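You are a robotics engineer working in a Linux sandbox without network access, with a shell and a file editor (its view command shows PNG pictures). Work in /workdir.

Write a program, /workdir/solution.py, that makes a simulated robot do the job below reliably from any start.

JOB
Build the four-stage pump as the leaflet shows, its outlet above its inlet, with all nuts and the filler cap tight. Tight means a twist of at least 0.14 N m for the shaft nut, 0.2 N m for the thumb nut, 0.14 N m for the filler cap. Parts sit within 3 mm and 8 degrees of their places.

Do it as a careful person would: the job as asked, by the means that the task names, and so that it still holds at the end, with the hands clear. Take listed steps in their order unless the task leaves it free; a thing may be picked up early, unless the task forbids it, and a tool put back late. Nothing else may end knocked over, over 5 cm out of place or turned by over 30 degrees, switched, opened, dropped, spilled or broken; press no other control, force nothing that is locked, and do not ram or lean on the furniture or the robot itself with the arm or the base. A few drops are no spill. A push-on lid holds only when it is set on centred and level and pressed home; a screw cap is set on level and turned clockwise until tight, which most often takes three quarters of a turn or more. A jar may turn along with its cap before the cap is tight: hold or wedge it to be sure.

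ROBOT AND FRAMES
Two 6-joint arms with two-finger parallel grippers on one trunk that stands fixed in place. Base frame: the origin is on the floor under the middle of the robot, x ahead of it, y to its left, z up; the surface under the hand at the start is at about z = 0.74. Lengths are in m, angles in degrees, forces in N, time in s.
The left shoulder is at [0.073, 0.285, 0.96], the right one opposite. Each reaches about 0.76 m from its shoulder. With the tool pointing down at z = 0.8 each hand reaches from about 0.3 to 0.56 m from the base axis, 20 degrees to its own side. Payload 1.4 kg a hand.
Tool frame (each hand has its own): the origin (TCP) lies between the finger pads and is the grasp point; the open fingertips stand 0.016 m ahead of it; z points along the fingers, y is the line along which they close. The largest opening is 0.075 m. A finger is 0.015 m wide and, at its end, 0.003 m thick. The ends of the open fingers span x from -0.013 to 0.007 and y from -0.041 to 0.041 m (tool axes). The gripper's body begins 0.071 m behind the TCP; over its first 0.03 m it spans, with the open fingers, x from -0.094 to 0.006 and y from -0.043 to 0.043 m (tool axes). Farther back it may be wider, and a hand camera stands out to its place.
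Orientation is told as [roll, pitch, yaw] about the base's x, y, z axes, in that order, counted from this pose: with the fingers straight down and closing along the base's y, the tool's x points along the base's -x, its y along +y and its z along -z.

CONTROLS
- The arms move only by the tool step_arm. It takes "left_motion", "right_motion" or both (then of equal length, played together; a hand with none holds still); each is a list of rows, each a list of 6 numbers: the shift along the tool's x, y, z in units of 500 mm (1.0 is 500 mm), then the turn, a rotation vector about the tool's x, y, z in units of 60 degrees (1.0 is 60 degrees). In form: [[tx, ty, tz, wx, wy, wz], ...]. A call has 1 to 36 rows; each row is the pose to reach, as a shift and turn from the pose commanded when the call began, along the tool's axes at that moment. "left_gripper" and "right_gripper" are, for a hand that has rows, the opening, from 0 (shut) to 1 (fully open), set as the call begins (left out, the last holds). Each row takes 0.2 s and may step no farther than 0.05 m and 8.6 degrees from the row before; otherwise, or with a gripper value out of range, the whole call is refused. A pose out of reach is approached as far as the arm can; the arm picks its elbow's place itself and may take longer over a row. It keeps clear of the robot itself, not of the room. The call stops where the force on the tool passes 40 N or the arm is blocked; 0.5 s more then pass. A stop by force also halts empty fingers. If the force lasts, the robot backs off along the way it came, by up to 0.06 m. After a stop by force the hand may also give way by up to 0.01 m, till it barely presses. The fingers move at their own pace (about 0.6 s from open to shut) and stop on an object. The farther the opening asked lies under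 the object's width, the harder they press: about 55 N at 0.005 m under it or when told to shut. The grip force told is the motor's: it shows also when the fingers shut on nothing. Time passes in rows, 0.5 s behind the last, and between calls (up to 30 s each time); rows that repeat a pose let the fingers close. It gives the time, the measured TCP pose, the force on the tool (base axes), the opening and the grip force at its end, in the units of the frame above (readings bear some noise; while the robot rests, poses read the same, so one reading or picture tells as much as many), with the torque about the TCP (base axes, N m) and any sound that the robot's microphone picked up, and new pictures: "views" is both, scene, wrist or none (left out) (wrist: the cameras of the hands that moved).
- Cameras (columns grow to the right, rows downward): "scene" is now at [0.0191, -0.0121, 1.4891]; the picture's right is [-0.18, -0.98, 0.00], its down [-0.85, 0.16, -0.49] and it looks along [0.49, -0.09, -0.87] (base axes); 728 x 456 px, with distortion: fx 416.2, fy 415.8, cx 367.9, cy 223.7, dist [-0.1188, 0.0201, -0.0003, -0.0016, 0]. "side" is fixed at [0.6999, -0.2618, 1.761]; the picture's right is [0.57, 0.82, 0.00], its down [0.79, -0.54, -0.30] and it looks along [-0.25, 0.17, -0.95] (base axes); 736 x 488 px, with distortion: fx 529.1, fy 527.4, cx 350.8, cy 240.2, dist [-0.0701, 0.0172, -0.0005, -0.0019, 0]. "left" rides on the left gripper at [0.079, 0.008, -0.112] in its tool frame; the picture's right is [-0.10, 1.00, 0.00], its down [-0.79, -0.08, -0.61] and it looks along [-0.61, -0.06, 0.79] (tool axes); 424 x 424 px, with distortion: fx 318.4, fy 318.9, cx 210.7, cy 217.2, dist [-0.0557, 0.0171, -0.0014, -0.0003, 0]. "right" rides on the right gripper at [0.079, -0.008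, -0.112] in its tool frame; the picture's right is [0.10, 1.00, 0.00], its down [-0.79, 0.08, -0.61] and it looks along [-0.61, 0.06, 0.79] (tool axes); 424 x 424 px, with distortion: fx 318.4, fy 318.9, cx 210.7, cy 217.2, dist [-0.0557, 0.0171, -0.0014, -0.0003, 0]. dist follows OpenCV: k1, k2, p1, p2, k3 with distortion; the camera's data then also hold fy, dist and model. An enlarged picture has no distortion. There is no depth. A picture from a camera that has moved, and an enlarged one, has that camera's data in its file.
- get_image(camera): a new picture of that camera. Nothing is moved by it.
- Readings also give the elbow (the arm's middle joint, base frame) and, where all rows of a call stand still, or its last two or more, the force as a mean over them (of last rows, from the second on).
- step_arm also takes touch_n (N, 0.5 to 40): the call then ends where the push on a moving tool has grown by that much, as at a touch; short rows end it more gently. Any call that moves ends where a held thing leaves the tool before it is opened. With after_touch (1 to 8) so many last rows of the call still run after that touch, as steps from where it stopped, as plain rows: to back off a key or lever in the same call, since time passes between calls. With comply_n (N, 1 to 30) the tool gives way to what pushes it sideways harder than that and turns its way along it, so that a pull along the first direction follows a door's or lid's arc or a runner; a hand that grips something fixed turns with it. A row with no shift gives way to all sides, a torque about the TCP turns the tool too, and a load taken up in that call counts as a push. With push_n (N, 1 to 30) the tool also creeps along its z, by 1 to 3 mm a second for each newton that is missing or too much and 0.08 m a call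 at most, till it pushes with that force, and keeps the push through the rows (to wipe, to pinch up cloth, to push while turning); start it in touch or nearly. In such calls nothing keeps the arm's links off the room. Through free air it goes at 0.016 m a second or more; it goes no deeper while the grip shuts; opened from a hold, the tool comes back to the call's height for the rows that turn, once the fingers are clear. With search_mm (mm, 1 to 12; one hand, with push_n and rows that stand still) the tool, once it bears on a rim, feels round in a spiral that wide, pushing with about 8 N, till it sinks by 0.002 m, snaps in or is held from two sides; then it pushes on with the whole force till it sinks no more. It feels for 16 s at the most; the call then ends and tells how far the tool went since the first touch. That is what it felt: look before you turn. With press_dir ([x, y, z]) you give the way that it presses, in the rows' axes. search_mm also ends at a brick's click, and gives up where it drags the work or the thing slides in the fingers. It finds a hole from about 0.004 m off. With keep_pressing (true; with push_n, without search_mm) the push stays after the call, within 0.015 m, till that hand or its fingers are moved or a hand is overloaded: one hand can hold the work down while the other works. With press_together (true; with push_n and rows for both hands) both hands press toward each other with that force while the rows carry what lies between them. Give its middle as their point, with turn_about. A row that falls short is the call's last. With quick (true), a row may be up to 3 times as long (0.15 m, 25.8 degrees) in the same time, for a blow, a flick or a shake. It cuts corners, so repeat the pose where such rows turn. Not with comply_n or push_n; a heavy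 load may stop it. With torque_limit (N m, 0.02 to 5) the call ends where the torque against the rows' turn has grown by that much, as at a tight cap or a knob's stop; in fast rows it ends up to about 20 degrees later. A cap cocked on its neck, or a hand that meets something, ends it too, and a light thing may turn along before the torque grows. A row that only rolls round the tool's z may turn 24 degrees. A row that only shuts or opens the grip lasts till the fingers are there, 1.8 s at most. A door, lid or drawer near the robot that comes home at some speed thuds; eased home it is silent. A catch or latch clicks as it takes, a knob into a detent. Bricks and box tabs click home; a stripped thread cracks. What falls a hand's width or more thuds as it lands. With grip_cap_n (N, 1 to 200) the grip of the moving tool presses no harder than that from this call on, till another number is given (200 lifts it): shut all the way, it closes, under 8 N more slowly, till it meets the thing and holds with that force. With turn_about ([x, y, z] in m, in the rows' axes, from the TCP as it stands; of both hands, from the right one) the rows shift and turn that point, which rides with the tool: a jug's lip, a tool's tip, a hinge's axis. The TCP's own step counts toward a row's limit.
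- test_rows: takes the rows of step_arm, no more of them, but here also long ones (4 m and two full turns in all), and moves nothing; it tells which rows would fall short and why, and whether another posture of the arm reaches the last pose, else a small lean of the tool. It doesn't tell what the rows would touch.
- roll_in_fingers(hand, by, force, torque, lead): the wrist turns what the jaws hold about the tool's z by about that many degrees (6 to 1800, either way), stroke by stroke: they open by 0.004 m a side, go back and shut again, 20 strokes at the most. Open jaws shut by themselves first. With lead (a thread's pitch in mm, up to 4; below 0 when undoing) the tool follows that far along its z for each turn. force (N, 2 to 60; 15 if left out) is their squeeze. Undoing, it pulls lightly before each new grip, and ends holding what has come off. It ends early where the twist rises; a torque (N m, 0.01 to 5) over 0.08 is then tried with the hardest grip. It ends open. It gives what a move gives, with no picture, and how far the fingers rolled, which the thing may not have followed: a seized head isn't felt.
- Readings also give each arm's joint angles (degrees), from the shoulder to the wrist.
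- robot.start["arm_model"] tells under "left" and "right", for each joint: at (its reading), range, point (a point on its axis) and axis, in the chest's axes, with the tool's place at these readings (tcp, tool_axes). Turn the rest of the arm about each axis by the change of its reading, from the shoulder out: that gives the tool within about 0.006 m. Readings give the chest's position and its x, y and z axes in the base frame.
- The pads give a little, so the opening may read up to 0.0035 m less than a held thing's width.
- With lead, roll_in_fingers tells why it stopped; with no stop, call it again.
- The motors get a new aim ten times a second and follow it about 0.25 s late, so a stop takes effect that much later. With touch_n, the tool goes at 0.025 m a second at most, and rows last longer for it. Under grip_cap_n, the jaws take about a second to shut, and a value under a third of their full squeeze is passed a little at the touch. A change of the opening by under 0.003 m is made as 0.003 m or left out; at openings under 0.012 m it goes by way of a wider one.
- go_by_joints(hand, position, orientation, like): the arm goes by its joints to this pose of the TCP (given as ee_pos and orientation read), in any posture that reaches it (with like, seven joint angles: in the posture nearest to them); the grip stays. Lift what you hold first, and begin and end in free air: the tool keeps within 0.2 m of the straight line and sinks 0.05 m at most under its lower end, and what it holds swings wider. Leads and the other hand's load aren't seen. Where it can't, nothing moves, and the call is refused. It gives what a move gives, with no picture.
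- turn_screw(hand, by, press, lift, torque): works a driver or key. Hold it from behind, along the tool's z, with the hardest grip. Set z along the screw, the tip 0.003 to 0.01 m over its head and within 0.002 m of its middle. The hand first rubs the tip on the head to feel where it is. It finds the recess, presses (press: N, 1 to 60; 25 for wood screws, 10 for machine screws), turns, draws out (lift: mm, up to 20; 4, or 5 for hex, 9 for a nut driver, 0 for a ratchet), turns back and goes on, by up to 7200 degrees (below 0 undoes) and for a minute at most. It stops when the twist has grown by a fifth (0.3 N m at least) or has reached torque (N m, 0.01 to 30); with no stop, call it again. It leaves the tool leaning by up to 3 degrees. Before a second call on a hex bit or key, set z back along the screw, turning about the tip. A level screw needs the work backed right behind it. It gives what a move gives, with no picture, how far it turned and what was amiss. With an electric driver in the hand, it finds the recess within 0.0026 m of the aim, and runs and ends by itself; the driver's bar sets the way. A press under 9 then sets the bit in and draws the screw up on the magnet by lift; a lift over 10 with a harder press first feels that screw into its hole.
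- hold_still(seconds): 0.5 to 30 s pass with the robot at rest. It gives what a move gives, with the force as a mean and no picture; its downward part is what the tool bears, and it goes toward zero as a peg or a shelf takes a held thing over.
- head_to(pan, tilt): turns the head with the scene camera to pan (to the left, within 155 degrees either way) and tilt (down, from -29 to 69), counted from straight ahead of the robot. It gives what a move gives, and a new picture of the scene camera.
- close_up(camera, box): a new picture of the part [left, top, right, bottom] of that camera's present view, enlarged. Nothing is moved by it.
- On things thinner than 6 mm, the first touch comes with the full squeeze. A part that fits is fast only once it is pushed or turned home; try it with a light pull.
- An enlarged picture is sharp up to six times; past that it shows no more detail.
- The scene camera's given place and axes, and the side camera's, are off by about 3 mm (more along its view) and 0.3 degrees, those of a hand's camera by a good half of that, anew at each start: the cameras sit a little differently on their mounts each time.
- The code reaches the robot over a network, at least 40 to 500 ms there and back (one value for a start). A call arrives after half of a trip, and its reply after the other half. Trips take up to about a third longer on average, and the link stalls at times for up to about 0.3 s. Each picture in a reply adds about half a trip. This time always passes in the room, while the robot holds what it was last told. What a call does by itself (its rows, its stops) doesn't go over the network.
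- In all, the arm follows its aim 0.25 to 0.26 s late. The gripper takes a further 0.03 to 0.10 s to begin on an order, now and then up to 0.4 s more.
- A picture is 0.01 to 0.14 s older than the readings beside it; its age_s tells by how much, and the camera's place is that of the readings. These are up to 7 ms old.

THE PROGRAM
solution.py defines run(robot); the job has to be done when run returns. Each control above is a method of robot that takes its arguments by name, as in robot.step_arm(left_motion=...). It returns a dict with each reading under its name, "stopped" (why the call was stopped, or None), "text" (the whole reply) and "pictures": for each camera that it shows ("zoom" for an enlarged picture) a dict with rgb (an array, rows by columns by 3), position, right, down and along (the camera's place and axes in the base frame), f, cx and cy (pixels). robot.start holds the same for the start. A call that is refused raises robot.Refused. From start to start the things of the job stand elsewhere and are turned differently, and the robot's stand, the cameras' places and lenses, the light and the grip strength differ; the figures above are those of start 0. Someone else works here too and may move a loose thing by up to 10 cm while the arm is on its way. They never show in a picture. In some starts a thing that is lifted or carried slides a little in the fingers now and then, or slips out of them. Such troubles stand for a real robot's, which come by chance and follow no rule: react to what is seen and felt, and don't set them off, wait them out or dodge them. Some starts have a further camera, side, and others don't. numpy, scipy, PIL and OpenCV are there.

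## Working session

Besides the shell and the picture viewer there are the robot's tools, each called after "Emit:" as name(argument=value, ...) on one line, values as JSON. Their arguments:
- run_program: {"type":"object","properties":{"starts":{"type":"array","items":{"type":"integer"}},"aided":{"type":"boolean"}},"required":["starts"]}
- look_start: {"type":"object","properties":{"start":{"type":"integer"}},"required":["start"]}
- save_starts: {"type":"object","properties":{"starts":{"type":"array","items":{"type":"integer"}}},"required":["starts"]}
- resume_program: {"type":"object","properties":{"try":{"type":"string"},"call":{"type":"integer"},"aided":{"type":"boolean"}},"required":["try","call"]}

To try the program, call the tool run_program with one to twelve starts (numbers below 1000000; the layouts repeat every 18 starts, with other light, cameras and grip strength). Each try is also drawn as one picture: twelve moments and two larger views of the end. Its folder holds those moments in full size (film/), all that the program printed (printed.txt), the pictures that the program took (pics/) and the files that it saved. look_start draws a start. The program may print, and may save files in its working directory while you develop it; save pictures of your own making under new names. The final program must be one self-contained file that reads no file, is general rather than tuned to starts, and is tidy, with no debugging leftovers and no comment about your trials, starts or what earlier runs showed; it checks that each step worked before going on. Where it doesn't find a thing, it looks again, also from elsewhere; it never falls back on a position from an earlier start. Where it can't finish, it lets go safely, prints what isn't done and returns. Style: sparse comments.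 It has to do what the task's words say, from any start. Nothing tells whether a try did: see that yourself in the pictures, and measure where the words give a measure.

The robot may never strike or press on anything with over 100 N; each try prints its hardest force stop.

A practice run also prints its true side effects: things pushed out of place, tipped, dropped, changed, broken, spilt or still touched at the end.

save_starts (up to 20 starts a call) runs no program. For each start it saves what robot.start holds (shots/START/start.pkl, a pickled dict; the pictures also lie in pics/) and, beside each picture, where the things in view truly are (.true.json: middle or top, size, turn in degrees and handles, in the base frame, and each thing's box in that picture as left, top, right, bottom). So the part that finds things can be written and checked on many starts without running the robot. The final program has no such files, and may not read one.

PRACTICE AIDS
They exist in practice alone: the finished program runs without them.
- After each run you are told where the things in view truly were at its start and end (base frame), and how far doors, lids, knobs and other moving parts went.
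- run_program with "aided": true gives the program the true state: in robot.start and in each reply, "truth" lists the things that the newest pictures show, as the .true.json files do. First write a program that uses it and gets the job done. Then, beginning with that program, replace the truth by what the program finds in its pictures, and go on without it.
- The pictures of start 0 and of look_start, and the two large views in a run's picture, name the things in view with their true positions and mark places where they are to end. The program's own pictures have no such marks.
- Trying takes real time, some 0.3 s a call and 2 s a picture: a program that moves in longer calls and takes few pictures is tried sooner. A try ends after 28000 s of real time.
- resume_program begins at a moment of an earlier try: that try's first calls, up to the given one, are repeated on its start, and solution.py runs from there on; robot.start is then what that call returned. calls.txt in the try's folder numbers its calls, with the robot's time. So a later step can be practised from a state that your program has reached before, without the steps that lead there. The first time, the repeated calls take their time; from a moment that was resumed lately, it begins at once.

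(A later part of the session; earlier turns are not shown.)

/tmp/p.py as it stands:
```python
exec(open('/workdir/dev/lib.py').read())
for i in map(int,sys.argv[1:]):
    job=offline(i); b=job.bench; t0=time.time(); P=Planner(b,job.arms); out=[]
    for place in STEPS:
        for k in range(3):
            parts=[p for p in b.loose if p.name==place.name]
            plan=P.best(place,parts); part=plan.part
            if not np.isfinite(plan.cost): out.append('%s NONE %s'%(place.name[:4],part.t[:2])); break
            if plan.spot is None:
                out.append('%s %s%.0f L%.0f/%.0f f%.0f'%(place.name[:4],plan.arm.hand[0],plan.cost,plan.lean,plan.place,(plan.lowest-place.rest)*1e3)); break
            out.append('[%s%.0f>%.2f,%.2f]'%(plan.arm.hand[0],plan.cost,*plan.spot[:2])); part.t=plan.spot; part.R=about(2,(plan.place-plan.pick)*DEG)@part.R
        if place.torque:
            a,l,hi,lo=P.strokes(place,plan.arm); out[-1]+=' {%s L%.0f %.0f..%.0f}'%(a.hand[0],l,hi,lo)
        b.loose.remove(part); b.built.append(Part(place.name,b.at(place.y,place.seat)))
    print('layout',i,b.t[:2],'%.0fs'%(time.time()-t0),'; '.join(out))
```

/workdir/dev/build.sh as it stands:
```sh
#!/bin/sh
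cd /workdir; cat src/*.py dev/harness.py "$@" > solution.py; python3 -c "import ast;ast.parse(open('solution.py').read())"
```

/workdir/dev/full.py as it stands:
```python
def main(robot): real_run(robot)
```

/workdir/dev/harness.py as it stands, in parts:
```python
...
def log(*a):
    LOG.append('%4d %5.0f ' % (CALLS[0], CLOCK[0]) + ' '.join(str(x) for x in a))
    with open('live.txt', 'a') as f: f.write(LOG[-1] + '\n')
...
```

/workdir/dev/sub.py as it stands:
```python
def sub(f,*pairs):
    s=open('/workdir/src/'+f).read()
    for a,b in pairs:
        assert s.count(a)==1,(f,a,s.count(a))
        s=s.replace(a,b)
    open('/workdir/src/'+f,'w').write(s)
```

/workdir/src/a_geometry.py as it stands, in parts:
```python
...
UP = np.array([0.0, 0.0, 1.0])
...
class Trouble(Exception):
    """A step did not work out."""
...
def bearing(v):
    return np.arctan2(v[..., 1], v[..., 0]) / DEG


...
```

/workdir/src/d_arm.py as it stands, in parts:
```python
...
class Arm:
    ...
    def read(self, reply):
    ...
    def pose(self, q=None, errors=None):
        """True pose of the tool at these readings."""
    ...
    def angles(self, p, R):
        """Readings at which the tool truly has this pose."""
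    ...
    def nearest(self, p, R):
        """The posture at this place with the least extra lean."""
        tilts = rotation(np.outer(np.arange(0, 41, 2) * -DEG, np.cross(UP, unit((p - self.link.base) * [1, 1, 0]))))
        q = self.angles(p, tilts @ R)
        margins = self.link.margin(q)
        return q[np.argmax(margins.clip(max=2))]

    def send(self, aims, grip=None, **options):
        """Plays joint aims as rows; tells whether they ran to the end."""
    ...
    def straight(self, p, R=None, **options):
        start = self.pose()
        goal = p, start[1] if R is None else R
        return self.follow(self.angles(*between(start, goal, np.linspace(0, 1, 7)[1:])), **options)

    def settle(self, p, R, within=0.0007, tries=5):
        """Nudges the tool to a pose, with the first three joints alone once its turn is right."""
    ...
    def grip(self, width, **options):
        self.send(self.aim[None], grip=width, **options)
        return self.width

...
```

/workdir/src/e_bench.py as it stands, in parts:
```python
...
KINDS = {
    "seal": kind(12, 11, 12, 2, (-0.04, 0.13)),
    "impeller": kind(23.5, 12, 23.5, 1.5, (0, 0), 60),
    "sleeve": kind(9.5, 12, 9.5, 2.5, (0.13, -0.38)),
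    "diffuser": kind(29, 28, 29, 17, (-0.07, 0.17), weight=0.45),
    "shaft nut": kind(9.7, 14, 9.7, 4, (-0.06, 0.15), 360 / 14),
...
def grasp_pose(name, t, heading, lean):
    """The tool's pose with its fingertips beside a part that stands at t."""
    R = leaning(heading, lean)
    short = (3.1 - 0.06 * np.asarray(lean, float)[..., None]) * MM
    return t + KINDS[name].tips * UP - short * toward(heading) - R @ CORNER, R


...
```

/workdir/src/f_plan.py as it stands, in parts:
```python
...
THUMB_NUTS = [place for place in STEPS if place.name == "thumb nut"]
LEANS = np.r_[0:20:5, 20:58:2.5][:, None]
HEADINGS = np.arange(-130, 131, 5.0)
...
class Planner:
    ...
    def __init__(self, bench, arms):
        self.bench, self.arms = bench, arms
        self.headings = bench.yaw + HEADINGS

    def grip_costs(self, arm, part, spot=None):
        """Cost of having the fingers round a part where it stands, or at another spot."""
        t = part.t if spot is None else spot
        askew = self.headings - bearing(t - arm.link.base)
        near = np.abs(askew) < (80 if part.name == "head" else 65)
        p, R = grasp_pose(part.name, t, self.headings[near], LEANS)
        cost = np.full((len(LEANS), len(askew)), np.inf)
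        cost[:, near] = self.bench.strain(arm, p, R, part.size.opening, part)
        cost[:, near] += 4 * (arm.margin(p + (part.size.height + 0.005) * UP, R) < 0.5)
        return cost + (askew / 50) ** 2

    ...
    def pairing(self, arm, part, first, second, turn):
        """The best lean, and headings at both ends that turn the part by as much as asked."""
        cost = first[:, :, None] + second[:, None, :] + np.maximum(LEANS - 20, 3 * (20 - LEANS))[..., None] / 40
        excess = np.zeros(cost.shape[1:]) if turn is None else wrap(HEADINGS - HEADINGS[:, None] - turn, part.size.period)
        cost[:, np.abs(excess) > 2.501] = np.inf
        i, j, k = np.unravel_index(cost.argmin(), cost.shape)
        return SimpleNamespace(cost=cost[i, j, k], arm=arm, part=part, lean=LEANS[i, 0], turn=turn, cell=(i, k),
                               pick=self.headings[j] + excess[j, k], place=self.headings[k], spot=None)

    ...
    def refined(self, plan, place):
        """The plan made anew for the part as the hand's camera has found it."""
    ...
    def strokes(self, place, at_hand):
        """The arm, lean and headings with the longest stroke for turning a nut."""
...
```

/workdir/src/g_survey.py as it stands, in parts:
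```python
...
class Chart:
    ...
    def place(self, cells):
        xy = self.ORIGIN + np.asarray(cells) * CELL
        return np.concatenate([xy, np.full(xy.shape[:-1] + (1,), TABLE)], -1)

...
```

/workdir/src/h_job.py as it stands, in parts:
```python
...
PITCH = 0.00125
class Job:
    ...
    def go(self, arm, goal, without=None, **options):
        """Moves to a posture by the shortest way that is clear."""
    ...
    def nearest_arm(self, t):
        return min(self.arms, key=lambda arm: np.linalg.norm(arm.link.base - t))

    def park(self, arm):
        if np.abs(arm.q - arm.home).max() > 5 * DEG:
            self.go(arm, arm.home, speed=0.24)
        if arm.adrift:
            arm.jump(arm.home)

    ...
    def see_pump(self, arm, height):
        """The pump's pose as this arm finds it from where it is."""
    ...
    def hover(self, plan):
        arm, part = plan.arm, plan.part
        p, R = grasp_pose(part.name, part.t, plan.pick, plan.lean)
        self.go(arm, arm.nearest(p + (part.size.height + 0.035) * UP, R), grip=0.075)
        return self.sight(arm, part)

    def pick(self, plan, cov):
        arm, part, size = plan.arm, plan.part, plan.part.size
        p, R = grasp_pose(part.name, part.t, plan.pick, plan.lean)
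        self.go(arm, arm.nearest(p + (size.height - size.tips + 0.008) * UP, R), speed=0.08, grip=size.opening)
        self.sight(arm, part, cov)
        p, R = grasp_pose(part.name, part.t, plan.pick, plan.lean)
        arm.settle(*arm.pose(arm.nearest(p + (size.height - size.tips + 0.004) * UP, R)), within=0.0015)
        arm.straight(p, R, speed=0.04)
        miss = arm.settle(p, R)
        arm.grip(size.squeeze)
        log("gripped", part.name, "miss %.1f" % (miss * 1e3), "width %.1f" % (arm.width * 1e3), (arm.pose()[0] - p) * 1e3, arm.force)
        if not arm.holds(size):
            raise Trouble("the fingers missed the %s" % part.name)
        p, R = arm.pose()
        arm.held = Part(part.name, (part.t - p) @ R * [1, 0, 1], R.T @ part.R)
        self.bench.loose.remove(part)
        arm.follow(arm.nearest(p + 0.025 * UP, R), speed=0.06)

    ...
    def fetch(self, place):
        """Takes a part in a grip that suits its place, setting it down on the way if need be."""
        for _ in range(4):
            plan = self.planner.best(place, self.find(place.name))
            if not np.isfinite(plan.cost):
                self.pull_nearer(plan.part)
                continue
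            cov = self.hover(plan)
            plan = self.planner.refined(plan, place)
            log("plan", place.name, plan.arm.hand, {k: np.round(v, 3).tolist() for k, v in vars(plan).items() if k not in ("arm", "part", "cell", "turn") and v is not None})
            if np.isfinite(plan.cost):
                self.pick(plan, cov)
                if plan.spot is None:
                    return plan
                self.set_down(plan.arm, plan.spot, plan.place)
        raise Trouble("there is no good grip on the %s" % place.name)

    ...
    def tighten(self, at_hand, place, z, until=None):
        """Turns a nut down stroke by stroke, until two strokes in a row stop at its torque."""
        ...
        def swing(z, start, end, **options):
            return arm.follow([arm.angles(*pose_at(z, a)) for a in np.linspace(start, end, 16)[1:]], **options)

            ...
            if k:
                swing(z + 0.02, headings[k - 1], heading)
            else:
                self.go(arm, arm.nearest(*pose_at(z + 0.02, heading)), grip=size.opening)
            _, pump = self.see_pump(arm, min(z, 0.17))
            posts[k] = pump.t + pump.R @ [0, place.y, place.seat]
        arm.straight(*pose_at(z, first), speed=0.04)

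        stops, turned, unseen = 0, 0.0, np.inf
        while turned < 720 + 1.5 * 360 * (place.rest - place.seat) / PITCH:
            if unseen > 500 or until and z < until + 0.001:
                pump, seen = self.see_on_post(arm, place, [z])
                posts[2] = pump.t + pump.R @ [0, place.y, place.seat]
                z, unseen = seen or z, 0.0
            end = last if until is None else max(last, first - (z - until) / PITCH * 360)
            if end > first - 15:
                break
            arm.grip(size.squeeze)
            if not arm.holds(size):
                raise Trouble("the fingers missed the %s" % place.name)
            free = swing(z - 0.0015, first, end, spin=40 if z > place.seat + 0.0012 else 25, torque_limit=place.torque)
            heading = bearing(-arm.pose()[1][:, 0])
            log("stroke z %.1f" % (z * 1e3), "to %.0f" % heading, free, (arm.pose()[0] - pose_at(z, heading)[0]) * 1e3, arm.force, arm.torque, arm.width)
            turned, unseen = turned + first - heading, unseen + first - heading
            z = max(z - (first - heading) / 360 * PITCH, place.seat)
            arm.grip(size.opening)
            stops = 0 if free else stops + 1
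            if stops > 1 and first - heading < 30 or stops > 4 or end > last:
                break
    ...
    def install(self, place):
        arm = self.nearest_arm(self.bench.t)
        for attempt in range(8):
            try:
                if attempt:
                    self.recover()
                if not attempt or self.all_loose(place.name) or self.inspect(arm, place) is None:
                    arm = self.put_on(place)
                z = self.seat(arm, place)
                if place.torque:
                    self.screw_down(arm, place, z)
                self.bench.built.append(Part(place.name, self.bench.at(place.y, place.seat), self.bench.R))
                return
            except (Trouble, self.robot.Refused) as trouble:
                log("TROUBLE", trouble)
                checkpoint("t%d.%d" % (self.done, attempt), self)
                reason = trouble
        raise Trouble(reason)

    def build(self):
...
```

```bash
cd /workdir; python3 - <<'E'
exec(open('/workdir/dev/sub.py').read())
sub('f_plan.py',
('''        self.headings = bench.yaw + HEADINGS
''','''        self.headings = bench.yaw + HEADINGS
        self.last, self.failed = None, []
'''),
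('''        excess = np.zeros(cost.shape[1:]) if''','''        for plan in self.failed:
            if plan.arm is arm:
                cost = cost + 2 * np.exp(-((LEANS[..., None] - plan.lean) / 10) ** 2 - ((self.headings[:, None] - plan.pick) / 20) ** 2)
        excess = np.zeros(cost.shape[1:]) if'''),
)
sub('h_job.py',
('''        miss = arm.settle(p, R)
        arm.grip(size.squeeze)
''','''        miss = arm.settle(p, R)
        if miss > 0.005:
            raise Trouble("the fingers do not get round the %s" % part.name)
        arm.grip(size.squeeze)
'''),
('''            cov = self.hover(plan)
            plan = self.planner.refined(plan, place)
''','''            cov = self.hover(plan)
            self.planner.last = plan = self.planner.refined(plan, place)
'''),
('''                reason = trouble
''','''                reason = trouble
                self.planner.shun_last()
'''),
('''        arm = self.nearest_arm(self.bench.t)
''','''        arm = self.nearest_arm(self.bench.t)
        self.planner.last, self.planner.failed = None, []
'''),
('''        stops, turned, unseen = 0, 0.0, np.inf
''','''        stops, turned, unseen, before = 0, 0.0, np.inf, np.inf
'''),
('''                z, unseen = seen or z, 0.0
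''','''                if seen and 500 < unseen < np.inf and seen > before - 0.3 * PITCH * unseen / 360:
                    log("STALLED", seen)
                    return arm, seen < place.seat + 0.001
                z, unseen, before = seen or z, 0.0, seen or np.inf
'''),
('free = swing(z - 0.0015, first','free = swing(z - 0.002, first'))
sub('f_plan.py',('''    def grip_costs(''','''    def shun_last(self):
        """Makes grips like the last one dearer, so that the next try differs."""
        self.failed, self.last = self.failed + [self.last] * bool(self.last), None

    def grip_costs('''))
E
cat > dev/torque.py <<'E'
def gauge(job, place):
    size, bench = KINDS[place.name], job.bench
    arm, lean, first, last = job.planner.strokes(place, None)
    for o in job.arms: job.park(o)
    h = (first + last) / 2 - 10; post = bench.at(place.y, place.seat)
    job.go(arm, arm.nearest(*grasp_pose(place.name, post + .02 * UP, h, lean)), grip=size.opening)
    _, pump = job.see_pump(arm, min(place.seat, .17)); post = pump.t + pump.R @ [0, place.y, place.seat]
    at = lambda a: grasp_pose(place.name, post, h + a, lean)
    res = []
    for closed in (0, 1):
        arm.straight(*at(-3), speed=.04); arm.straight(*at(0), speed=.04); arm.settle(*at(0))
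        if closed: arm.grip(size.squeeze)
        off = arm.aim - arm.angles(*at(0)); rows = []
        for a in np.r_[0:8:.75, 8:26:3] if closed else np.r_[0:8:2.]:
            arm.send(np.tile(arm.angles(*at(a)) + off, (4, 1))); p, R = arm.pose()
            rows.append((a, bearing(-R[:, 0]) - h, (arm.torque + np.cross(p - post, arm.force))[2]))
        res.append(np.array(rows))
    arm.grip(size.opening)
    log('GAUGE', place.name, 'open', res[0][:, 2], 'shut', res[1][:, 2], 'yaw', res[1][:, 1].round(1))
    job.tighten(arm, place, place.seat)
_screw = Job.screw_down
def _gauged(self, arm, place, z):
    _screw(self, arm, place, z)
    try:
        for nut in [place] if place.name != 'thumb nut' else [] if place is THUMB_NUTS[0] else THUMB_NUTS[:1]: gauge(self, nut)
    except Trouble as e: log('gauge failed', e)
Job.screw_down = _gauged
E
dev/build.sh dev/torque.py dev/full.py; python3 /tmp/p.py 17 | cut -c1-300
```

```text
layout 17 [0.59 0.1 ] 11s seal l3 L50/0 f23; [r1>0.36,-0.00]; impe l8 L50/0 f64; slee l3 L48/-5 f10; diff l5 L58/0 f0; [r1>0.36,-0.00]; impe l6 L50/0 f41; slee l4 L45/-5 f10; diff l5 L58/0 f0; impe l5 L50/0 f19; slee l4 L50/-5 f9; diff l4 L55/0 f0; impe NONE [ 0.757 -0.169]; shaf l4 L52/-5 f0 {l L40
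```

Emit:
run_program(starts=[110,112,113,114,115,116,117,118,120,122,124,125])

```text
start 110: the program ran to its end; ended at 2248 s after 1434 calls; force stops 0; side effects: none; picture: runs/028_start110/film.png
truly, at the start (base frame, m): shaft seal middle [0.392, -0.102, 0.749], turned -97.0 degrees; impeller middle [0.528, -0.309, 0.746], turned 138.0 degrees; shaft sleeve middle [0.386, -0.154, 0.75], turned -97.0 degrees; diffuser middle [0.607, 0.069, 0.754], turned 36.0 degrees; impeller middle [0.58, -0.104, 0.746], turned -177.0 degrees; shaft sleeve middle [0.38, -0.207, 0.75], turned -97.0 degrees; diffuser middle [0.521, 0.368, 0.754], turned -73.0 degrees; impeller middle [0.326, 0.048, 0.746], turned -7.0 degrees; shaft sleeve middle [0.373, -0.26, 0.75], turned -97.0 degrees; diffuser middle [0.749, 0.331, 0.754], turned -72.0 degrees; impeller middle [0.523, -0.233, 0.746], turned 87.0 degrees; diffuser middle [0.592, 0.19, 0.754], turned 82.0 degrees; outlet head middle [0.376, 0.231, 0.76], turned 143.0 degrees; rod collar middle [0.338, -0.095, 0.748], turned -97.0 degrees; rod collar middle [0.331, -0.148, 0.748], turned -97.0 degrees; shaft nut middle [0.367, -0.312, 0.751], turned -97.0 degrees
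truly, at the end (base frame, m): shaft seal middle [0.49, 0.05, 0.791], turned -53.0 degrees; impeller middle [0.49, 0.05, 0.875], turned 150.0 degrees; shaft sleeve middle [0.49, 0.05, 0.815], turned -47.0 degrees; diffuser middle [0.489, 0.05, 0.854], turned 83.0 degrees; impeller middle [0.49, 0.05, 0.827], turned 147.0 degrees; shaft sleeve middle [0.49, 0.05, 0.863], turned -100.0 degrees; diffuser middle [0.49, 0.05, 0.806], turned -82.0 degrees; impeller middle [0.49, 0.05, 0.803], turned -32.0 degrees; shaft sleeve middle [0.49, 0.05, 0.839], turned -96.0 degrees; diffuser middle [0.49, 0.05, 0.878], turned -69.0 degrees; impeller middle [0.49, 0.05, 0.851], turned 86.0 degrees; diffuser middle [0.489, 0.05, 0.83], turned 97.0 degrees; outlet head middle [0.482, 0.05, 0.908], turned -91.0 degrees; rod collar middle [0.492, 0.1, 0.916], turned -51.0 degrees; rod collar middle [0.489, 0.0, 0.916], turned -51.0 degrees; shaft nut middle [0.49, 0.05, 0.888], turned -130.0 degrees
1275 the cap slipped out of the fingers
calls 1434 clock 2248 real 2578 cpu 88

start 112: the program ran to its end; ended at 2468 s after 1507 calls; force stops 0; side effects: none; picture: runs/028_start112/film.png
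truly, at the start (base frame, m): shaft seal middle [0.478, -0.044, 0.749], turned -88.0 degrees; impeller middle [0.335, 0.171, 0.746], turned 124.0 degrees; shaft sleeve middle [0.479, -0.097, 0.75], turned -88.0 degrees; diffuser middle [0.548, 0.411, 0.754], turned 89.0 degrees; impeller middle [0.287, -0.248, 0.746], turned -170.0 degrees; shaft sleeve middle [0.481, -0.15, 0.75], turned -88.0 degrees; diffuser middle [0.318, 0.332, 0.754], turned 67.0 degrees; impeller middle [0.6, 0.188, 0.746], turned 98.0 degrees; shaft sleeve middle [0.482, -0.203, 0.75], turned -88.0 degrees; diffuser middle [0.345, 0.052, 0.754], turned -33.0 degrees; impeller middle [0.617, 0.044, 0.746], turned 179.0 degrees; diffuser middle [0.672, 0.359, 0.754], turned -111.0 degrees; outlet head middle [0.45, 0.286, 0.76], turned -23.0 degrees; rod collar middle [0.423, -0.046, 0.748], turned -88.0 degrees; rod collar middle [0.424, -0.099, 0.748], turned -88.0 degrees; shaft nut middle [0.484, -0.256, 0.751], turned -88.0 degrees
truly, at the end (base frame, m): shaft seal middle [0.49, 0.1, 0.791], turned -79.0 degrees; impeller middle [0.49, 0.1, 0.803], turned 88.0 degrees; shaft sleeve middle [0.49, 0.1, 0.815], turned -62.0 degrees; diffuser middle [0.49, 0.1, 0.806], turned 76.0 degrees; impeller middle [0.49, 0.1, 0.827], turned -93.0 degrees; shaft sleeve middle [0.49, 0.1, 0.839], turned -48.0 degrees; diffuser middle [0.491, 0.1, 0.854], turned -8.0 degrees; impeller middle [0.49, 0.1, 0.875], turned 27.0 degrees; shaft sleeve middle [0.49, 0.1, 0.863], turned -82.0 degrees; diffuser middle [0.49, 0.1, 0.83], turned 7.0 degrees; impeller middle [0.49, 0.1, 0.851], turned 147.0 degrees; diffuser middle [0.491, 0.1, 0.878], turned -118.0 degrees; outlet head middle [0.482,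 0.1, 0.908], turned -92.0 degrees; rod collar middle [0.492, 0.15, 0.916], turned -46.0 degrees; rod collar middle [0.489, 0.05, 0.916], turned -47.0 degrees; shaft nut middle [0.49, 0.1, 0.888], turned -118.0 degrees
995 the thumb nut slipped out of the fingers
calls 1507 clock 2468 real 2975 cpu 144

start 113: the program ran to its end; ended at 2512 s after 1328 calls; force stops 0; side effects: none; picture: runs/028_start113/film.png
truly, at the start (base frame, m): shaft seal middle [0.381, -0.015, 0.749], turned -85.0 degrees; impeller middle [0.641, 0.141, 0.746], turned 40.0 degrees; shaft sleeve middle [0.386, -0.067, 0.75], turned -85.0 degrees; diffuser middle [0.618, 0.544, 0.754], turned -167.0 degrees; impeller middle [0.564, 0.032, 0.746], turned 5.0 degrees; shaft sleeve middle [0.391, -0.12, 0.75], turned -85.0 degrees; diffuser middle [0.645, 0.43, 0.754], turned 76.0 degrees; impeller middle [0.637, 0.034, 0.746], turned 78.0 degrees; shaft sleeve middle [0.396, -0.173, 0.75], turned -85.0 degrees; diffuser middle [0.446, 0.311, 0.754], turned 5.0 degrees; impeller middle [0.611, -0.045, 0.746], turned 115.0 degrees; diffuser middle [0.394, 0.425, 0.754], turned -60.0 degrees; outlet head middle [0.331, 0.226, 0.76], turned 64.0 degrees; rod collar middle [0.326, -0.02, 0.748], turned -85.0 degrees; rod collar middle [0.331, -0.073, 0.748], turned -85.0 degrees; shaft nut middle [0.401, -0.226, 0.751], turned -85.0 degrees
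truly, at the end (base frame, m): shaft seal middle [0.49, 0.15, 0.791], turned -41.0 degrees; impeller middle [0.49, 0.15, 0.803], turned 86.0 degrees; shaft sleeve middle [0.49, 0.15, 0.815], turned -38.0 degrees; diffuser middle [0.49, 0.149, 0.878], turned 168.0 degrees; impeller middle [0.49, 0.15, 0.851], turned -32.0 degrees; shaft sleeve middle [0.49, 0.149, 0.839], turned -36.0 degrees; diffuser middle [0.489, 0.149, 0.854], turned 55.0 degrees; impeller middle [0.49, 0.15, 0.875], turned 88.0 degrees; shaft sleeve middle [0.489, 0.149, 0.863], turned -32.0 degrees; diffuser middle [0.49, 0.149, 0.806], turned 3.0 degrees; impeller middle [0.49, 0.15, 0.827], turned 89.0 degrees; diffuser middle [0.49, 0.149, 0.83], turned -80.0 degrees; outlet head middle [0.482, 0.15, 0.908], turned -90.0 degrees; rod collar middle [0.49, 0.199, 0.916], turned -35.0 degrees; rod collar middle [0.49, 0.1, 0.916], turned -36.0 degrees; shaft nut middle [0.49, 0.15, 0.888], turned -50.0 degrees
350 the impeller is not where it was
calls 1328 clock 2512 real 2693 cpu 71

start 114: the program ran to its end; ended at 1138 s after 723 calls; force stops 0; side effects: none; picture: runs/028_start114/film.png
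truly, at the start (base frame, m): shaft seal middle [0.435, -0.132, 0.749], turned -94.0 degrees; impeller middle [0.609, -0.064, 0.746], turned -83.0 degrees; shaft sleeve middle [0.431, -0.185, 0.75], turned -94.0 degrees; diffuser middle [0.51, 0.296, 0.754], turned -83.0 degrees; impeller middle [0.543, -0.275, 0.746], turned -43.0 degrees; shaft sleeve middle [0.427, -0.238, 0.75], turned -94.0 degrees; diffuser middle [0.361, 0.143, 0.754], turned 180.0 degrees; impeller middle [0.613, 0.022, 0.746], turned 146.0 degrees; shaft sleeve middle [0.423, -0.291, 0.75], turned -94.0 degrees; diffuser middle [0.46, 0.211, 0.754], turned -164.0 degrees; impeller middle [0.565, 0.18, 0.746], turned -17.0 degrees; diffuser middle [0.639, 0.326, 0.754], turned -36.0 degrees; outlet head middle [0.364, 0.354, 0.76], turned -153.0 degrees; rod collar middle [0.381, -0.128, 0.748], turned -94.0 degrees; rod collar middle [0.377, -0.181, 0.748], turned -94.0 degrees; shaft nut middle [0.419, -0.344, 0.751], turned -94.0 degrees
truly, at the end (base frame, m): shaft seal middle [0.49, 0.05, 0.791], turned -45.0 degrees; impeller middle [0.49, 0.05, 0.85], turned -89.0 degrees; shaft sleeve middle [0.49, 0.05, 0.815], turned -45.0 degrees; diffuser middle [0.49, 0.049, 0.83], turned -86.0 degrees; impeller middle [0.49, 0.05, 0.827], turned -30.0 degrees; shaft sleeve middle [0.49, 0.05, 0.862], turned -89.0 degrees; diffuser middle [0.49, 0.049, 0.854], turned 146.0 degrees; impeller middle [0.49, 0.05, 0.874], turned 94.0 degrees; shaft sleeve middle [0.49, 0.05, 0.838], turned -86.0 degrees; diffuser middle [0.49, 0.049, 0.806], turned -153.0 degrees; diffuser middle [0.639, 0.326, 0.754], turned -36.0 degrees; outlet head middle [0.364, 0.354, 0.76], turned -153.0 degrees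; rod collar middle [0.381, -0.128, 0.748], turned -94.0 degrees; rod collar middle [0.377, -0.181, 0.748], turned -94.0 degrees; shaft nut middle [0.49, 0.05, 0.895], turned -91.0 degrees; thumb nut middle [0.373, -0.234, 0.751], turned -94.0 degrees
Stopped: the fingers missed the shaft nut. Not done: shaft nut, diffuser, head, collar, collar, thumb nut, thumb nut, cap.
566 the fingers missed the shaft nut | 588 the fingers missed the shaft nut | 610 the fingers missed the shaft nut | 632 the fingers missed the shaft nut | 654 the fingers missed the shaft nut | 676 the fingers missed the shaft nut | 698 the fingers missed the shaft nut | 720 the fingers missed the shaft nut
calls 723 clock 1138 real 937 cpu 57

start 115: the program ran to its end; ended at 2437 s after 2000 calls; force stops 0; side effects: none; picture: runs/028_start115/film.png
truly, at the start (base frame, m): shaft seal middle [0.285, -0.036, 0.749], turned -88.0 degrees; impeller middle [0.403, -0.049, 0.746], turned -103.0 degrees; shaft sleeve middle [0.287, -0.088, 0.75], turned -88.0 degrees; diffuser middle [0.525, 0.22, 0.754], turned -175.0 degrees; impeller middle [0.454, -0.204, 0.746], turned -126.0 degrees; shaft sleeve middle [0.289, -0.141, 0.75], turned -88.0 degrees; diffuser middle [0.439, 0.388, 0.754], turned -100.0 degrees; impeller middle [0.487, -0.084, 0.746], turned 0.0 degrees; shaft sleeve middle [0.291, -0.194, 0.75], turned -88.0 degrees; diffuser middle [0.272, 0.468, 0.754], turned -4.0 degrees; impeller middle [0.497, 0.054, 0.746], turned -150.0 degrees; diffuser middle [0.528, 0.388, 0.754], turned -6.0 degrees; outlet head middle [0.223, 0.29, 0.76], turned -37.0 degrees; rod collar middle [0.23, -0.037, 0.748], turned -88.0 degrees; rod collar middle [0.232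, -0.09, 0.748], turned -88.0 degrees; shaft nut middle [0.293, -0.247, 0.751], turned -88.0 degrees
truly, at the end (base frame, m): shaft seal middle [0.39, 0.149, 0.791], turned -28.0 degrees; impeller middle [0.39, 0.149, 0.803], turned -148.0 degrees; shaft sleeve middle [0.39, 0.149, 0.815], turned -29.0 degrees; diffuser middle [0.389, 0.149, 0.854], turned 139.0 degrees; impeller middle [0.39, 0.149, 0.875], turned -93.0 degrees; shaft sleeve middle [0.39, 0.149, 0.839], turned -29.0 degrees; diffuser middle [0.389, 0.149, 0.806], turned -115.0 degrees; impeller middle [0.39, 0.149, 0.851], turned 28.0 degrees; shaft sleeve middle [0.39, 0.149, 0.863], turned -24.0 degrees; diffuser middle [0.389, 0.15, 0.878], turned -114.0 degrees; impeller middle [0.39, 0.149, 0.827], turned 151.0 degrees; diffuser middle [0.389, 0.149, 0.83], turned -13.0 degrees; outlet head middle [0.223, 0.29, 0.76], turned -37.0 degrees; rod collar middle [0.23, -0.037, 0.748], turned -88.0 degrees; rod collar middle [0.232, -0.09, 0.748], turned -88.0 degrees; shaft nut middle [0.39, 0.149, 0.888], turned -45.0 degrees
Stopped: there is no place to look from. Not done: head, collar, collar, thumb nut, thumb nut, cap.
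880 the shaft nut does not go onto its post | 1271 the head is nowhere to be seen | 1376 there is no place to look from | 1482 there is no place to look from | 1585 there is no place to look from | 1689 there is no place to look from | 1791 there is no place to look from | 1895 there is no place to look from | 1998 there is no place to look from
calls 2000 clock 2436 real 2969 cpu 595

start 116: the program ran to its end; ended at 2861 s after 1730 calls; force stops 0; side effects: none; picture: runs/028_start116/film.png
truly, at the start (base frame, m): shaft seal middle [0.527, -0.122, 0.749], turned -93.0 degrees; impeller middle [0.685, -0.139, 0.746], turned 148.0 degrees; shaft sleeve middle [0.523, -0.175, 0.75], turned -93.0 degrees; diffuser middle [0.659, 0.218, 0.754], turned -31.0 degrees; impeller middle [0.618, -0.243, 0.746], turned -174.0 degrees; shaft sleeve middle [0.52, -0.228, 0.75], turned -93.0 degrees; diffuser middle [0.429, 0.116, 0.754], turned -5.0 degrees; impeller middle [0.481, -0.027, 0.746], turned 123.0 degrees; shaft sleeve middle [0.517, -0.281, 0.75], turned -93.0 degrees; diffuser middle [0.573, 0.336, 0.754], turned -47.0 degrees; impeller middle [0.737, -0.278, 0.746], turned -41.0 degrees; diffuser middle [0.712, 0.402, 0.754], turned -122.0 degrees; outlet head middle [0.459, 0.295, 0.76], turned -73.0 degrees; rod collar middle [0.472, -0.119, 0.748], turned -93.0 degrees; rod collar middle [0.469, -0.172, 0.748], turned -93.0 degrees; shaft nut middle [0.514, -0.334, 0.751], turned -93.0 degrees
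truly, at the end (base frame, m): shaft seal middle [0.59, 0.05, 0.791], turned -54.0 degrees; impeller middle [0.59, 0.05, 0.875], turned -155.0 degrees; shaft sleeve middle [0.59, 0.049, 0.815], turned -51.0 degrees; diffuser middle [0.59, 0.049, 0.854], turned -33.0 degrees; impeller middle [0.59, 0.05, 0.827], turned -92.0 degrees; shaft sleeve middle [0.59, 0.049, 0.863], turned -89.0 degrees; diffuser middle [0.59, 0.05, 0.806], turned 22.0 degrees; impeller middle [0.59, 0.049, 0.803], turned 149.0 degrees; shaft sleeve middle [0.59, 0.049, 0.839], turned -89.0 degrees; diffuser middle [0.59, 0.049, 0.83], turned -47.0 degrees; impeller middle [0.59, 0.05, 0.851], turned -33.0 degrees; diffuser middle [0.59, 0.049, 0.878], turned -132.0 degrees; outlet head middle [0.582, 0.049, 0.908], turned -90.0 degrees; rod collar middle [0.591, 0.099, 0.916], turned -53.0 degrees; rod collar middle [0.59, 0.0, 0.916], turned -91.0 degrees; shaft nut middle [0.59, 0.05, 0.888], turned -84.0 degrees
691 the shaft nut does not go onto its post
calls 1730 clock 2861 real 3234 cpu 103

start 117: the program ran to its end; ended at 2517 s after 1589 calls; force stops 0; side effects: none; picture: runs/028_start117/film.png
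truly, at the start (base frame, m): shaft seal middle [0.481, -0.108, 0.749], turned -82.0 degrees; impeller middle [0.629, -0.137, 0.746], turned -109.0 degrees; shaft sleeve middle [0.489, -0.16, 0.75], turned -82.0 degrees; diffuser middle [0.494, 0.224, 0.754], turned -47.0 degrees; impeller middle [0.425, 0.001, 0.746], turned 96.0 degrees; shaft sleeve middle [0.496, -0.212, 0.75], turned -82.0 degrees; diffuser middle [0.656, 0.222, 0.754], turned -166.0 degrees; impeller middle [0.656, 0.049, 0.746], turned 123.0 degrees; shaft sleeve middle [0.504, -0.265, 0.75], turned -82.0 degrees; diffuser middle [0.387, 0.09, 0.754], turned 119.0 degrees; impeller middle [0.663, -0.252, 0.746], turned -63.0 degrees; diffuser middle [0.761, 0.316, 0.754], turned 72.0 degrees; outlet head middle [0.491, 0.356, 0.76], turned 63.0 degrees; rod collar middle [0.427, -0.115, 0.748], turned -82.0 degrees; rod collar middle [0.434, -0.168, 0.748], turned -82.0 degrees; shaft nut middle [0.512, -0.317, 0.751], turned -82.0 degrees
truly, at the end (base frame, m): shaft seal middle [0.541, 0.049, 0.796], turned -37.0 degrees; impeller middle [0.54, 0.052, 0.831], turned -30.0 degrees; shaft sleeve middle [0.541, 0.051, 0.819], turned -43.0 degrees; diffuser middle [0.541, 0.05, 0.81], turned -37.0 degrees; impeller middle [0.54, 0.05, 0.807], turned 150.0 degrees; shaft sleeve middle [0.541, 0.053, 0.843], turned -79.0 degrees; diffuser middle [0.54, 0.054, 0.858], turned -162.0 degrees; impeller middle [0.54, 0.055, 0.879], turned -149.0 degrees; shaft sleeve middle [0.54, 0.054, 0.867], turned -79.0 degrees; diffuser middle [0.541, 0.052, 0.834], turned 153.0 degrees; impeller middle [0.54, 0.054, 0.855], turned -92.0 degrees; diffuser middle [0.541, 0.056, 0.882], turned 55.0 degrees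; outlet head middle [0.532, 0.058, 0.912], turned -90.0 degrees; rod collar middle [0.541, 0.108, 0.916], turned -39.0 degrees; rod collar middle [0.541, 0.009, 0.924], turned -96.0 degrees; shaft nut middle [0.54, 0.056, 0.892], turned -97.0 degrees
819 the fingers do not get round the diffuser
calls 1589 clock 2517 real 3239 cpu 74

start 118: the program ran to its end; ended at 1491 s after 1032 calls; force stops 0; side effects: none; picture: runs/028_start118/film.png
truly, at the start (base frame, m): shaft seal middle [0.388, -0.035, 0.749], turned -91.0 degrees; impeller middle [0.326, 0.212, 0.746], turned 96.0 degrees; shaft sleeve middle [0.386, -0.088, 0.75], turned -91.0 degrees; diffuser middle [0.645, 0.094, 0.754], turned 165.0 degrees; impeller middle [0.502, -0.211, 0.746], turned 143.0 degrees; shaft sleeve middle [0.385, -0.141, 0.75], turned -91.0 degrees; diffuser middle [0.542, 0.234, 0.754], turned -14.0 degrees; impeller middle [0.599, -0.077, 0.746], turned -5.0 degrees; shaft sleeve middle [0.384, -0.194, 0.75], turned -91.0 degrees; diffuser middle [0.651, 0.445, 0.754], turned -73.0 degrees; impeller middle [0.622, -0.226, 0.746], turned -65.0 degrees; diffuser middle [0.535, 0.411, 0.754], turned 122.0 degrees; outlet head middle [0.355, 0.324, 0.76], turned -67.0 degrees; rod collar middle [0.333, -0.034, 0.748], turned -91.0 degrees; rod collar middle [0.331, -0.087, 0.748], turned -91.0 degrees; shaft nut middle [0.382, -0.247, 0.751], turned -91.0 degrees
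truly, at the end (base frame, m): shaft seal middle [0.49, 0.1, 0.791], turned -49.0 degrees; impeller middle [0.49, 0.1, 0.803], turned 28.0 degrees; shaft sleeve middle [0.489, 0.1, 0.815], turned -48.0 degrees; diffuser middle [0.49, 0.1, 0.878], turned 135.0 degrees; impeller middle [0.489, 0.1, 0.875], turned 89.0 degrees; shaft sleeve middle [0.49, 0.1, 0.839], turned -47.0 degrees; diffuser middle [0.49, 0.1, 0.83], turned -14.0 degrees; impeller middle [0.489, 0.1, 0.827], turned -30.0 degrees; shaft sleeve middle [0.489, 0.1, 0.863], turned -43.0 degrees; diffuser middle [0.49, 0.1, 0.854], turned -87.0 degrees; impeller middle [0.49, 0.1, 0.851], turned -90.0 degrees; diffuser middle [0.49, 0.1, 0.806], turned 112.0 degrees; outlet head middle [0.481, 0.1, 0.908], turned -90.0 degrees; rod collar middle [0.49, 0.15, 0.916], turned -42.0 degrees; rod collar middle [0.49, 0.05, 0.916], turned -42.0 degrees; shaft nut middle [0.49, 0.1, 0.888], turned -66.0 degrees
Stopped: the fingers missed the thumb nut. Not done: thumb nut, thumb nut, cap.
873 the fingers missed the thumb nut | 895 the fingers missed the thumb nut | 918 the fingers missed the thumb nut | 940 the fingers missed the thumb nut | 962 the fingers missed the thumb nut | 985 the fingers missed the thumb nut | 1007 the fingers missed the thumb nut | 1029 the fingers missed the thumb nut
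calls 1032 clock 1491 real 1444 cpu 63

start 120: the program ran to its end; ended at 1673 s after 1271 calls; force stops 0; side effects: none; picture: runs/028_start120/film.png
truly, at the start (base frame, m): shaft seal middle [0.38, -0.075, 0.749], turned -85.0 degrees; impeller middle [0.537, -0.095, 0.746], turned -54.0 degrees; shaft sleeve middle [0.385, -0.128, 0.75], turned -85.0 degrees; diffuser middle [0.616, 0.085, 0.754], turned -124.0 degrees; impeller middle [0.543, -0.252, 0.746], turned 106.0 degrees; shaft sleeve middle [0.389, -0.181, 0.75], turned -85.0 degrees; diffuser middle [0.473, 0.464, 0.754], turned -170.0 degrees; impeller middle [0.694, -0.248, 0.746], turned -121.0 degrees; shaft sleeve middle [0.393, -0.234, 0.75], turned -85.0 degrees; diffuser middle [0.645, 0.362, 0.754], turned -178.0 degrees; impeller middle [0.328, 0.058, 0.746], turned -8.0 degrees; diffuser middle [0.299, 0.363, 0.754], turned -79.0 degrees; outlet head middle [0.416, 0.279, 0.76], turned 167.0 degrees; rod collar middle [0.325, -0.08, 0.748], turned -85.0 degrees; rod collar middle [0.33, -0.133, 0.748], turned -85.0 degrees; shaft nut middle [0.397, -0.287, 0.751], turned -85.0 degrees
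truly, at the end (base frame, m): shaft seal middle [0.49, 0.099, 0.791], turned -41.0 degrees; impeller middle [0.491, 0.099, 0.851], turned -30.0 degrees; shaft sleeve middle [0.49, 0.099, 0.815], turned -28.0 degrees; diffuser middle [0.498, 0.101, 0.886], turned -141.0 degrees; impeller middle [0.49, 0.099, 0.827], turned 92.0 degrees; shaft sleeve middle [0.491, 0.099, 0.839], turned -29.0 degrees; diffuser middle [0.491, 0.099, 0.806], turned 176.0 degrees; impeller middle [0.49, 0.1, 0.875], turned -145.0 degrees; shaft sleeve middle [0.491, 0.099, 0.863], turned -27.0 degrees; diffuser middle [0.492, 0.1, 0.83], turned 177.0 degrees; impeller middle [0.49, 0.1, 0.803], turned -27.0 degrees; diffuser middle [0.492, 0.099, 0.854], turned 180.0 degrees; outlet head middle [0.416, 0.279, 0.76], turned 167.0 degrees; rod collar middle [0.326, -0.08, 0.748], turned -85.0 degrees; rod collar middle [0.33, -0.133, 0.748], turned -85.0 degrees; shaft nut middle [0.49, 0.1, 0.888], turned -105.0 degrees
Stopped: the diffuser is nowhere to be seen. Not done: diffuser, head, collar, collar, thumb nut, thumb nut, cap.
776 the diffuser is not on its post | 839 the diffuser is nowhere to be seen | 904 the diffuser is nowhere to be seen | 970 the diffuser is nowhere to be seen | 1046 the diffuser is nowhere to be seen | 1121 the diffuser is nowhere to be seen | 1195 the diffuser is nowhere to be seen | 1269 the diffuser is nowhere to be seen
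calls 1271 clock 1673 real 1672 cpu 157

start 122: the program ran to its end; ended at 2964 s after 1513 calls; force stops 0; side effects: none; picture: runs/028_start122/film.png
truly, at the start (base frame, m): shaft seal middle [0.437, -0.165, 0.749], turned -84.0 degrees; impeller middle [0.404, -0.063, 0.746], turned 7.0 degrees; shaft sleeve middle [0.442, -0.218, 0.75], turned -84.0 degrees; diffuser middle [0.409, 0.282, 0.754], turned -31.0 degrees; impeller middle [0.743, -0.341, 0.746], turned 42.0 degrees; shaft sleeve middle [0.447, -0.27, 0.75], turned -84.0 degrees; diffuser middle [0.6, 0.28, 0.754], turned 115.0 degrees; impeller middle [0.566, -0.273, 0.746], turned 52.0 degrees; shaft sleeve middle [0.453, -0.323, 0.75], turned -84.0 degrees; diffuser middle [0.537, 0.175, 0.754], turned 7.0 degrees; impeller middle [0.723, -0.232, 0.746], turned -19.0 degrees; diffuser middle [0.731, 0.32, 0.754], turned 1.0 degrees; outlet head middle [0.376, 0.136, 0.76], turned -45.0 degrees; rod collar middle [0.382, -0.171, 0.748], turned -84.0 degrees; rod collar middle [0.387, -0.223, 0.748], turned -84.0 degrees; shaft nut middle [0.458, -0.376, 0.751], turned -84.0 degrees
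truly, at the end (base frame, m): shaft seal middle [0.54, 0.0, 0.791], turned -104.0 degrees; impeller middle [0.54, -0.001, 0.803], turned -30.0 degrees; shaft sleeve middle [0.54, 0.0, 0.839], turned -83.0 degrees; diffuser middle [0.541, 0.0, 0.83], turned -33.0 degrees; impeller middle [0.54, 0.0, 0.875], turned 29.0 degrees; shaft sleeve middle [0.54, 0.0, 0.815], turned -87.0 degrees; diffuser middle [0.541, 0.0, 0.854], turned 114.0 degrees; impeller middle [0.54, 0.0, 0.827], turned 31.0 degrees; shaft sleeve middle [0.54, 0.0, 0.863], turned -78.0 degrees; diffuser middle [0.541, 0.0, 0.806], turned 22.0 degrees; impeller middle [0.54, 0.0, 0.851], turned -32.0 degrees; diffuser middle [0.541, 0.0, 0.878], turned 1.0 degrees; outlet head middle [0.532, 0.0, 0.908], turned -90.0 degrees; rod collar middle [0.541, -0.05, 0.916], turned -81.0 degrees; rod collar middle [0.541, 0.05, 0.916], turned -35.0 degrees; shaft nut middle [0.54, 0.0, 0.888], turned -103.0 degrees
925 the collar is not where it was
calls 1513 clock 2964 real 3733 cpu 81

start 124: the program ran to its end; ended at 2736 s after 1530 calls; force stops 0; side effects: none; picture: runs/028_start124/film.png
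truly, at the start (base frame, m): shaft seal middle [0.382, -0.031, 0.749], turned -81.0 degrees; impeller middle [0.607, -0.016, 0.746], turned 177.0 degrees; shaft sleeve middle [0.39, -0.083, 0.75], turned -81.0 degrees; diffuser middle [0.35, 0.255, 0.754], turned -178.0 degrees; impeller middle [0.659, -0.195, 0.746], turned 52.0 degrees; shaft sleeve middle [0.398, -0.135, 0.75], turned -81.0 degrees; diffuser middle [0.316, 0.096, 0.754], turned -150.0 degrees; impeller middle [0.558, -0.18, 0.746], turned 73.0 degrees; shaft sleeve middle [0.406, -0.188, 0.75], turned -81.0 degrees; diffuser middle [0.596, 0.14, 0.754], turned 77.0 degrees; impeller middle [0.619, -0.109, 0.746], turned 93.0 degrees; diffuser middle [0.58, 0.47, 0.754], turned 68.0 degrees; outlet head middle [0.414, 0.38, 0.76], turned 152.0 degrees; rod collar middle [0.327, -0.039, 0.748], turned -81.0 degrees; rod collar middle [0.335, -0.091, 0.748], turned -81.0 degrees; shaft nut middle [0.414, -0.24, 0.751], turned -81.0 degrees
truly, at the end (base frame, m): shaft seal middle [0.49, 0.15, 0.791], turned -46.0 degrees; impeller middle [0.49, 0.15, 0.851], turned -150.0 degrees; shaft sleeve middle [0.49, 0.15, 0.815], turned -31.0 degrees; diffuser middle [0.49, 0.151, 0.854], turned 131.0 degrees; impeller middle [0.49, 0.15, 0.875], turned 29.0 degrees; shaft sleeve middle [0.49, 0.15, 0.863], turned -52.0 degrees; diffuser middle [0.49, 0.15, 0.806], turned -104.0 degrees; impeller middle [0.49, 0.15, 0.803], turned 90.0 degrees; shaft sleeve middle [0.49, 0.15, 0.839], turned -30.0 degrees; diffuser middle [0.491, 0.151, 0.878], turned 57.0 degrees; impeller middle [0.49, 0.15, 0.827], turned 90.0 degrees; diffuser middle [0.491, 0.15, 0.83], turned 63.0 degrees; outlet head middle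 [0.482, 0.15, 0.908], turned -90.0 degrees; rod collar middle [0.49, 0.2, 0.916], turned -26.0 degrees; rod collar middle [0.491, 0.1, 0.916], turned -32.0 degrees; shaft nut middle [0.49, 0.15, 0.888], turned -47.0 degrees
337 the sleeve is not where it was
calls 1530 clock 2736 real 3200 cpu 191

start 125: the program ran to its end; ended at 2862 s after 1666 calls; force stops 0; side effects: none; picture: runs/028_start125/film.png
truly, at the start (base frame, m): shaft seal middle [0.493, -0.044, 0.749], turned -97.0 degrees; impeller middle [0.686, 0.242, 0.746], turned 64.0 degrees; shaft sleeve middle [0.487, -0.096, 0.75], turned -97.0 degrees; diffuser middle [0.568, 0.287, 0.754], turned -155.0 degrees; impeller middle [0.623, -0.256, 0.746], turned -103.0 degrees; shaft sleeve middle [0.481, -0.149, 0.75], turned -97.0 degrees; diffuser middle [0.457, 0.368, 0.754], turned 43.0 degrees; impeller middle [0.611, -0.135, 0.746], turned 1.0 degrees; shaft sleeve middle [0.475, -0.202, 0.75], turned -97.0 degrees; diffuser middle [0.585, 0.414, 0.754], turned -35.0 degrees; impeller middle [0.757, -0.169, 0.746], turned 155.0 degrees; diffuser middle [0.653, -0.042, 0.754], turned -178.0 degrees; outlet head middle [0.416, 0.101, 0.76], turned -31.0 degrees; rod collar middle [0.439, -0.037, 0.748], turned -97.0 degrees; rod collar middle [0.433, -0.09, 0.748], turned -97.0 degrees; shaft nut middle [0.468, -0.254, 0.751], turned -97.0 degrees
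truly, at the end (base frame, m): shaft seal middle [0.592, 0.099, 0.798], turned -65.0 degrees; impeller middle [0.595, 0.103, 0.857], turned 86.0 degrees; shaft sleeve middle [0.593, 0.101, 0.821], turned -64.0 degrees; diffuser middle [0.594, 0.101, 0.836], turned -159.0 degrees; impeller middle [0.592, 0.1, 0.809], turned -35.0 degrees; shaft sleeve middle [0.595, 0.102, 0.845], turned -63.0 degrees; diffuser middle [0.593, 0.1, 0.812], turned 28.0 degrees; impeller middle [0.594, 0.101, 0.833], turned 85.0 degrees; shaft sleeve middle [0.596, 0.103, 0.869], turned -61.0 degrees; diffuser middle [0.596, 0.103, 0.86], turned -48.0 degrees; impeller middle [0.597, 0.104, 0.881], turned 142.0 degrees; diffuser middle [0.597, 0.104, 0.884], turned -141.0 degrees; outlet head middle [0.591, 0.106, 0.914], turned -94.0 degrees; rod collar middle [0.603, 0.156, 0.919], turned -59.0 degrees; rod collar middle [0.597, 0.056, 0.925], turned -64.0 degrees; shaft nut middle [0.597, 0.105, 0.894], turned -127.0 degrees

calls 1666 clock 2862 real 3604 cpu 115
```

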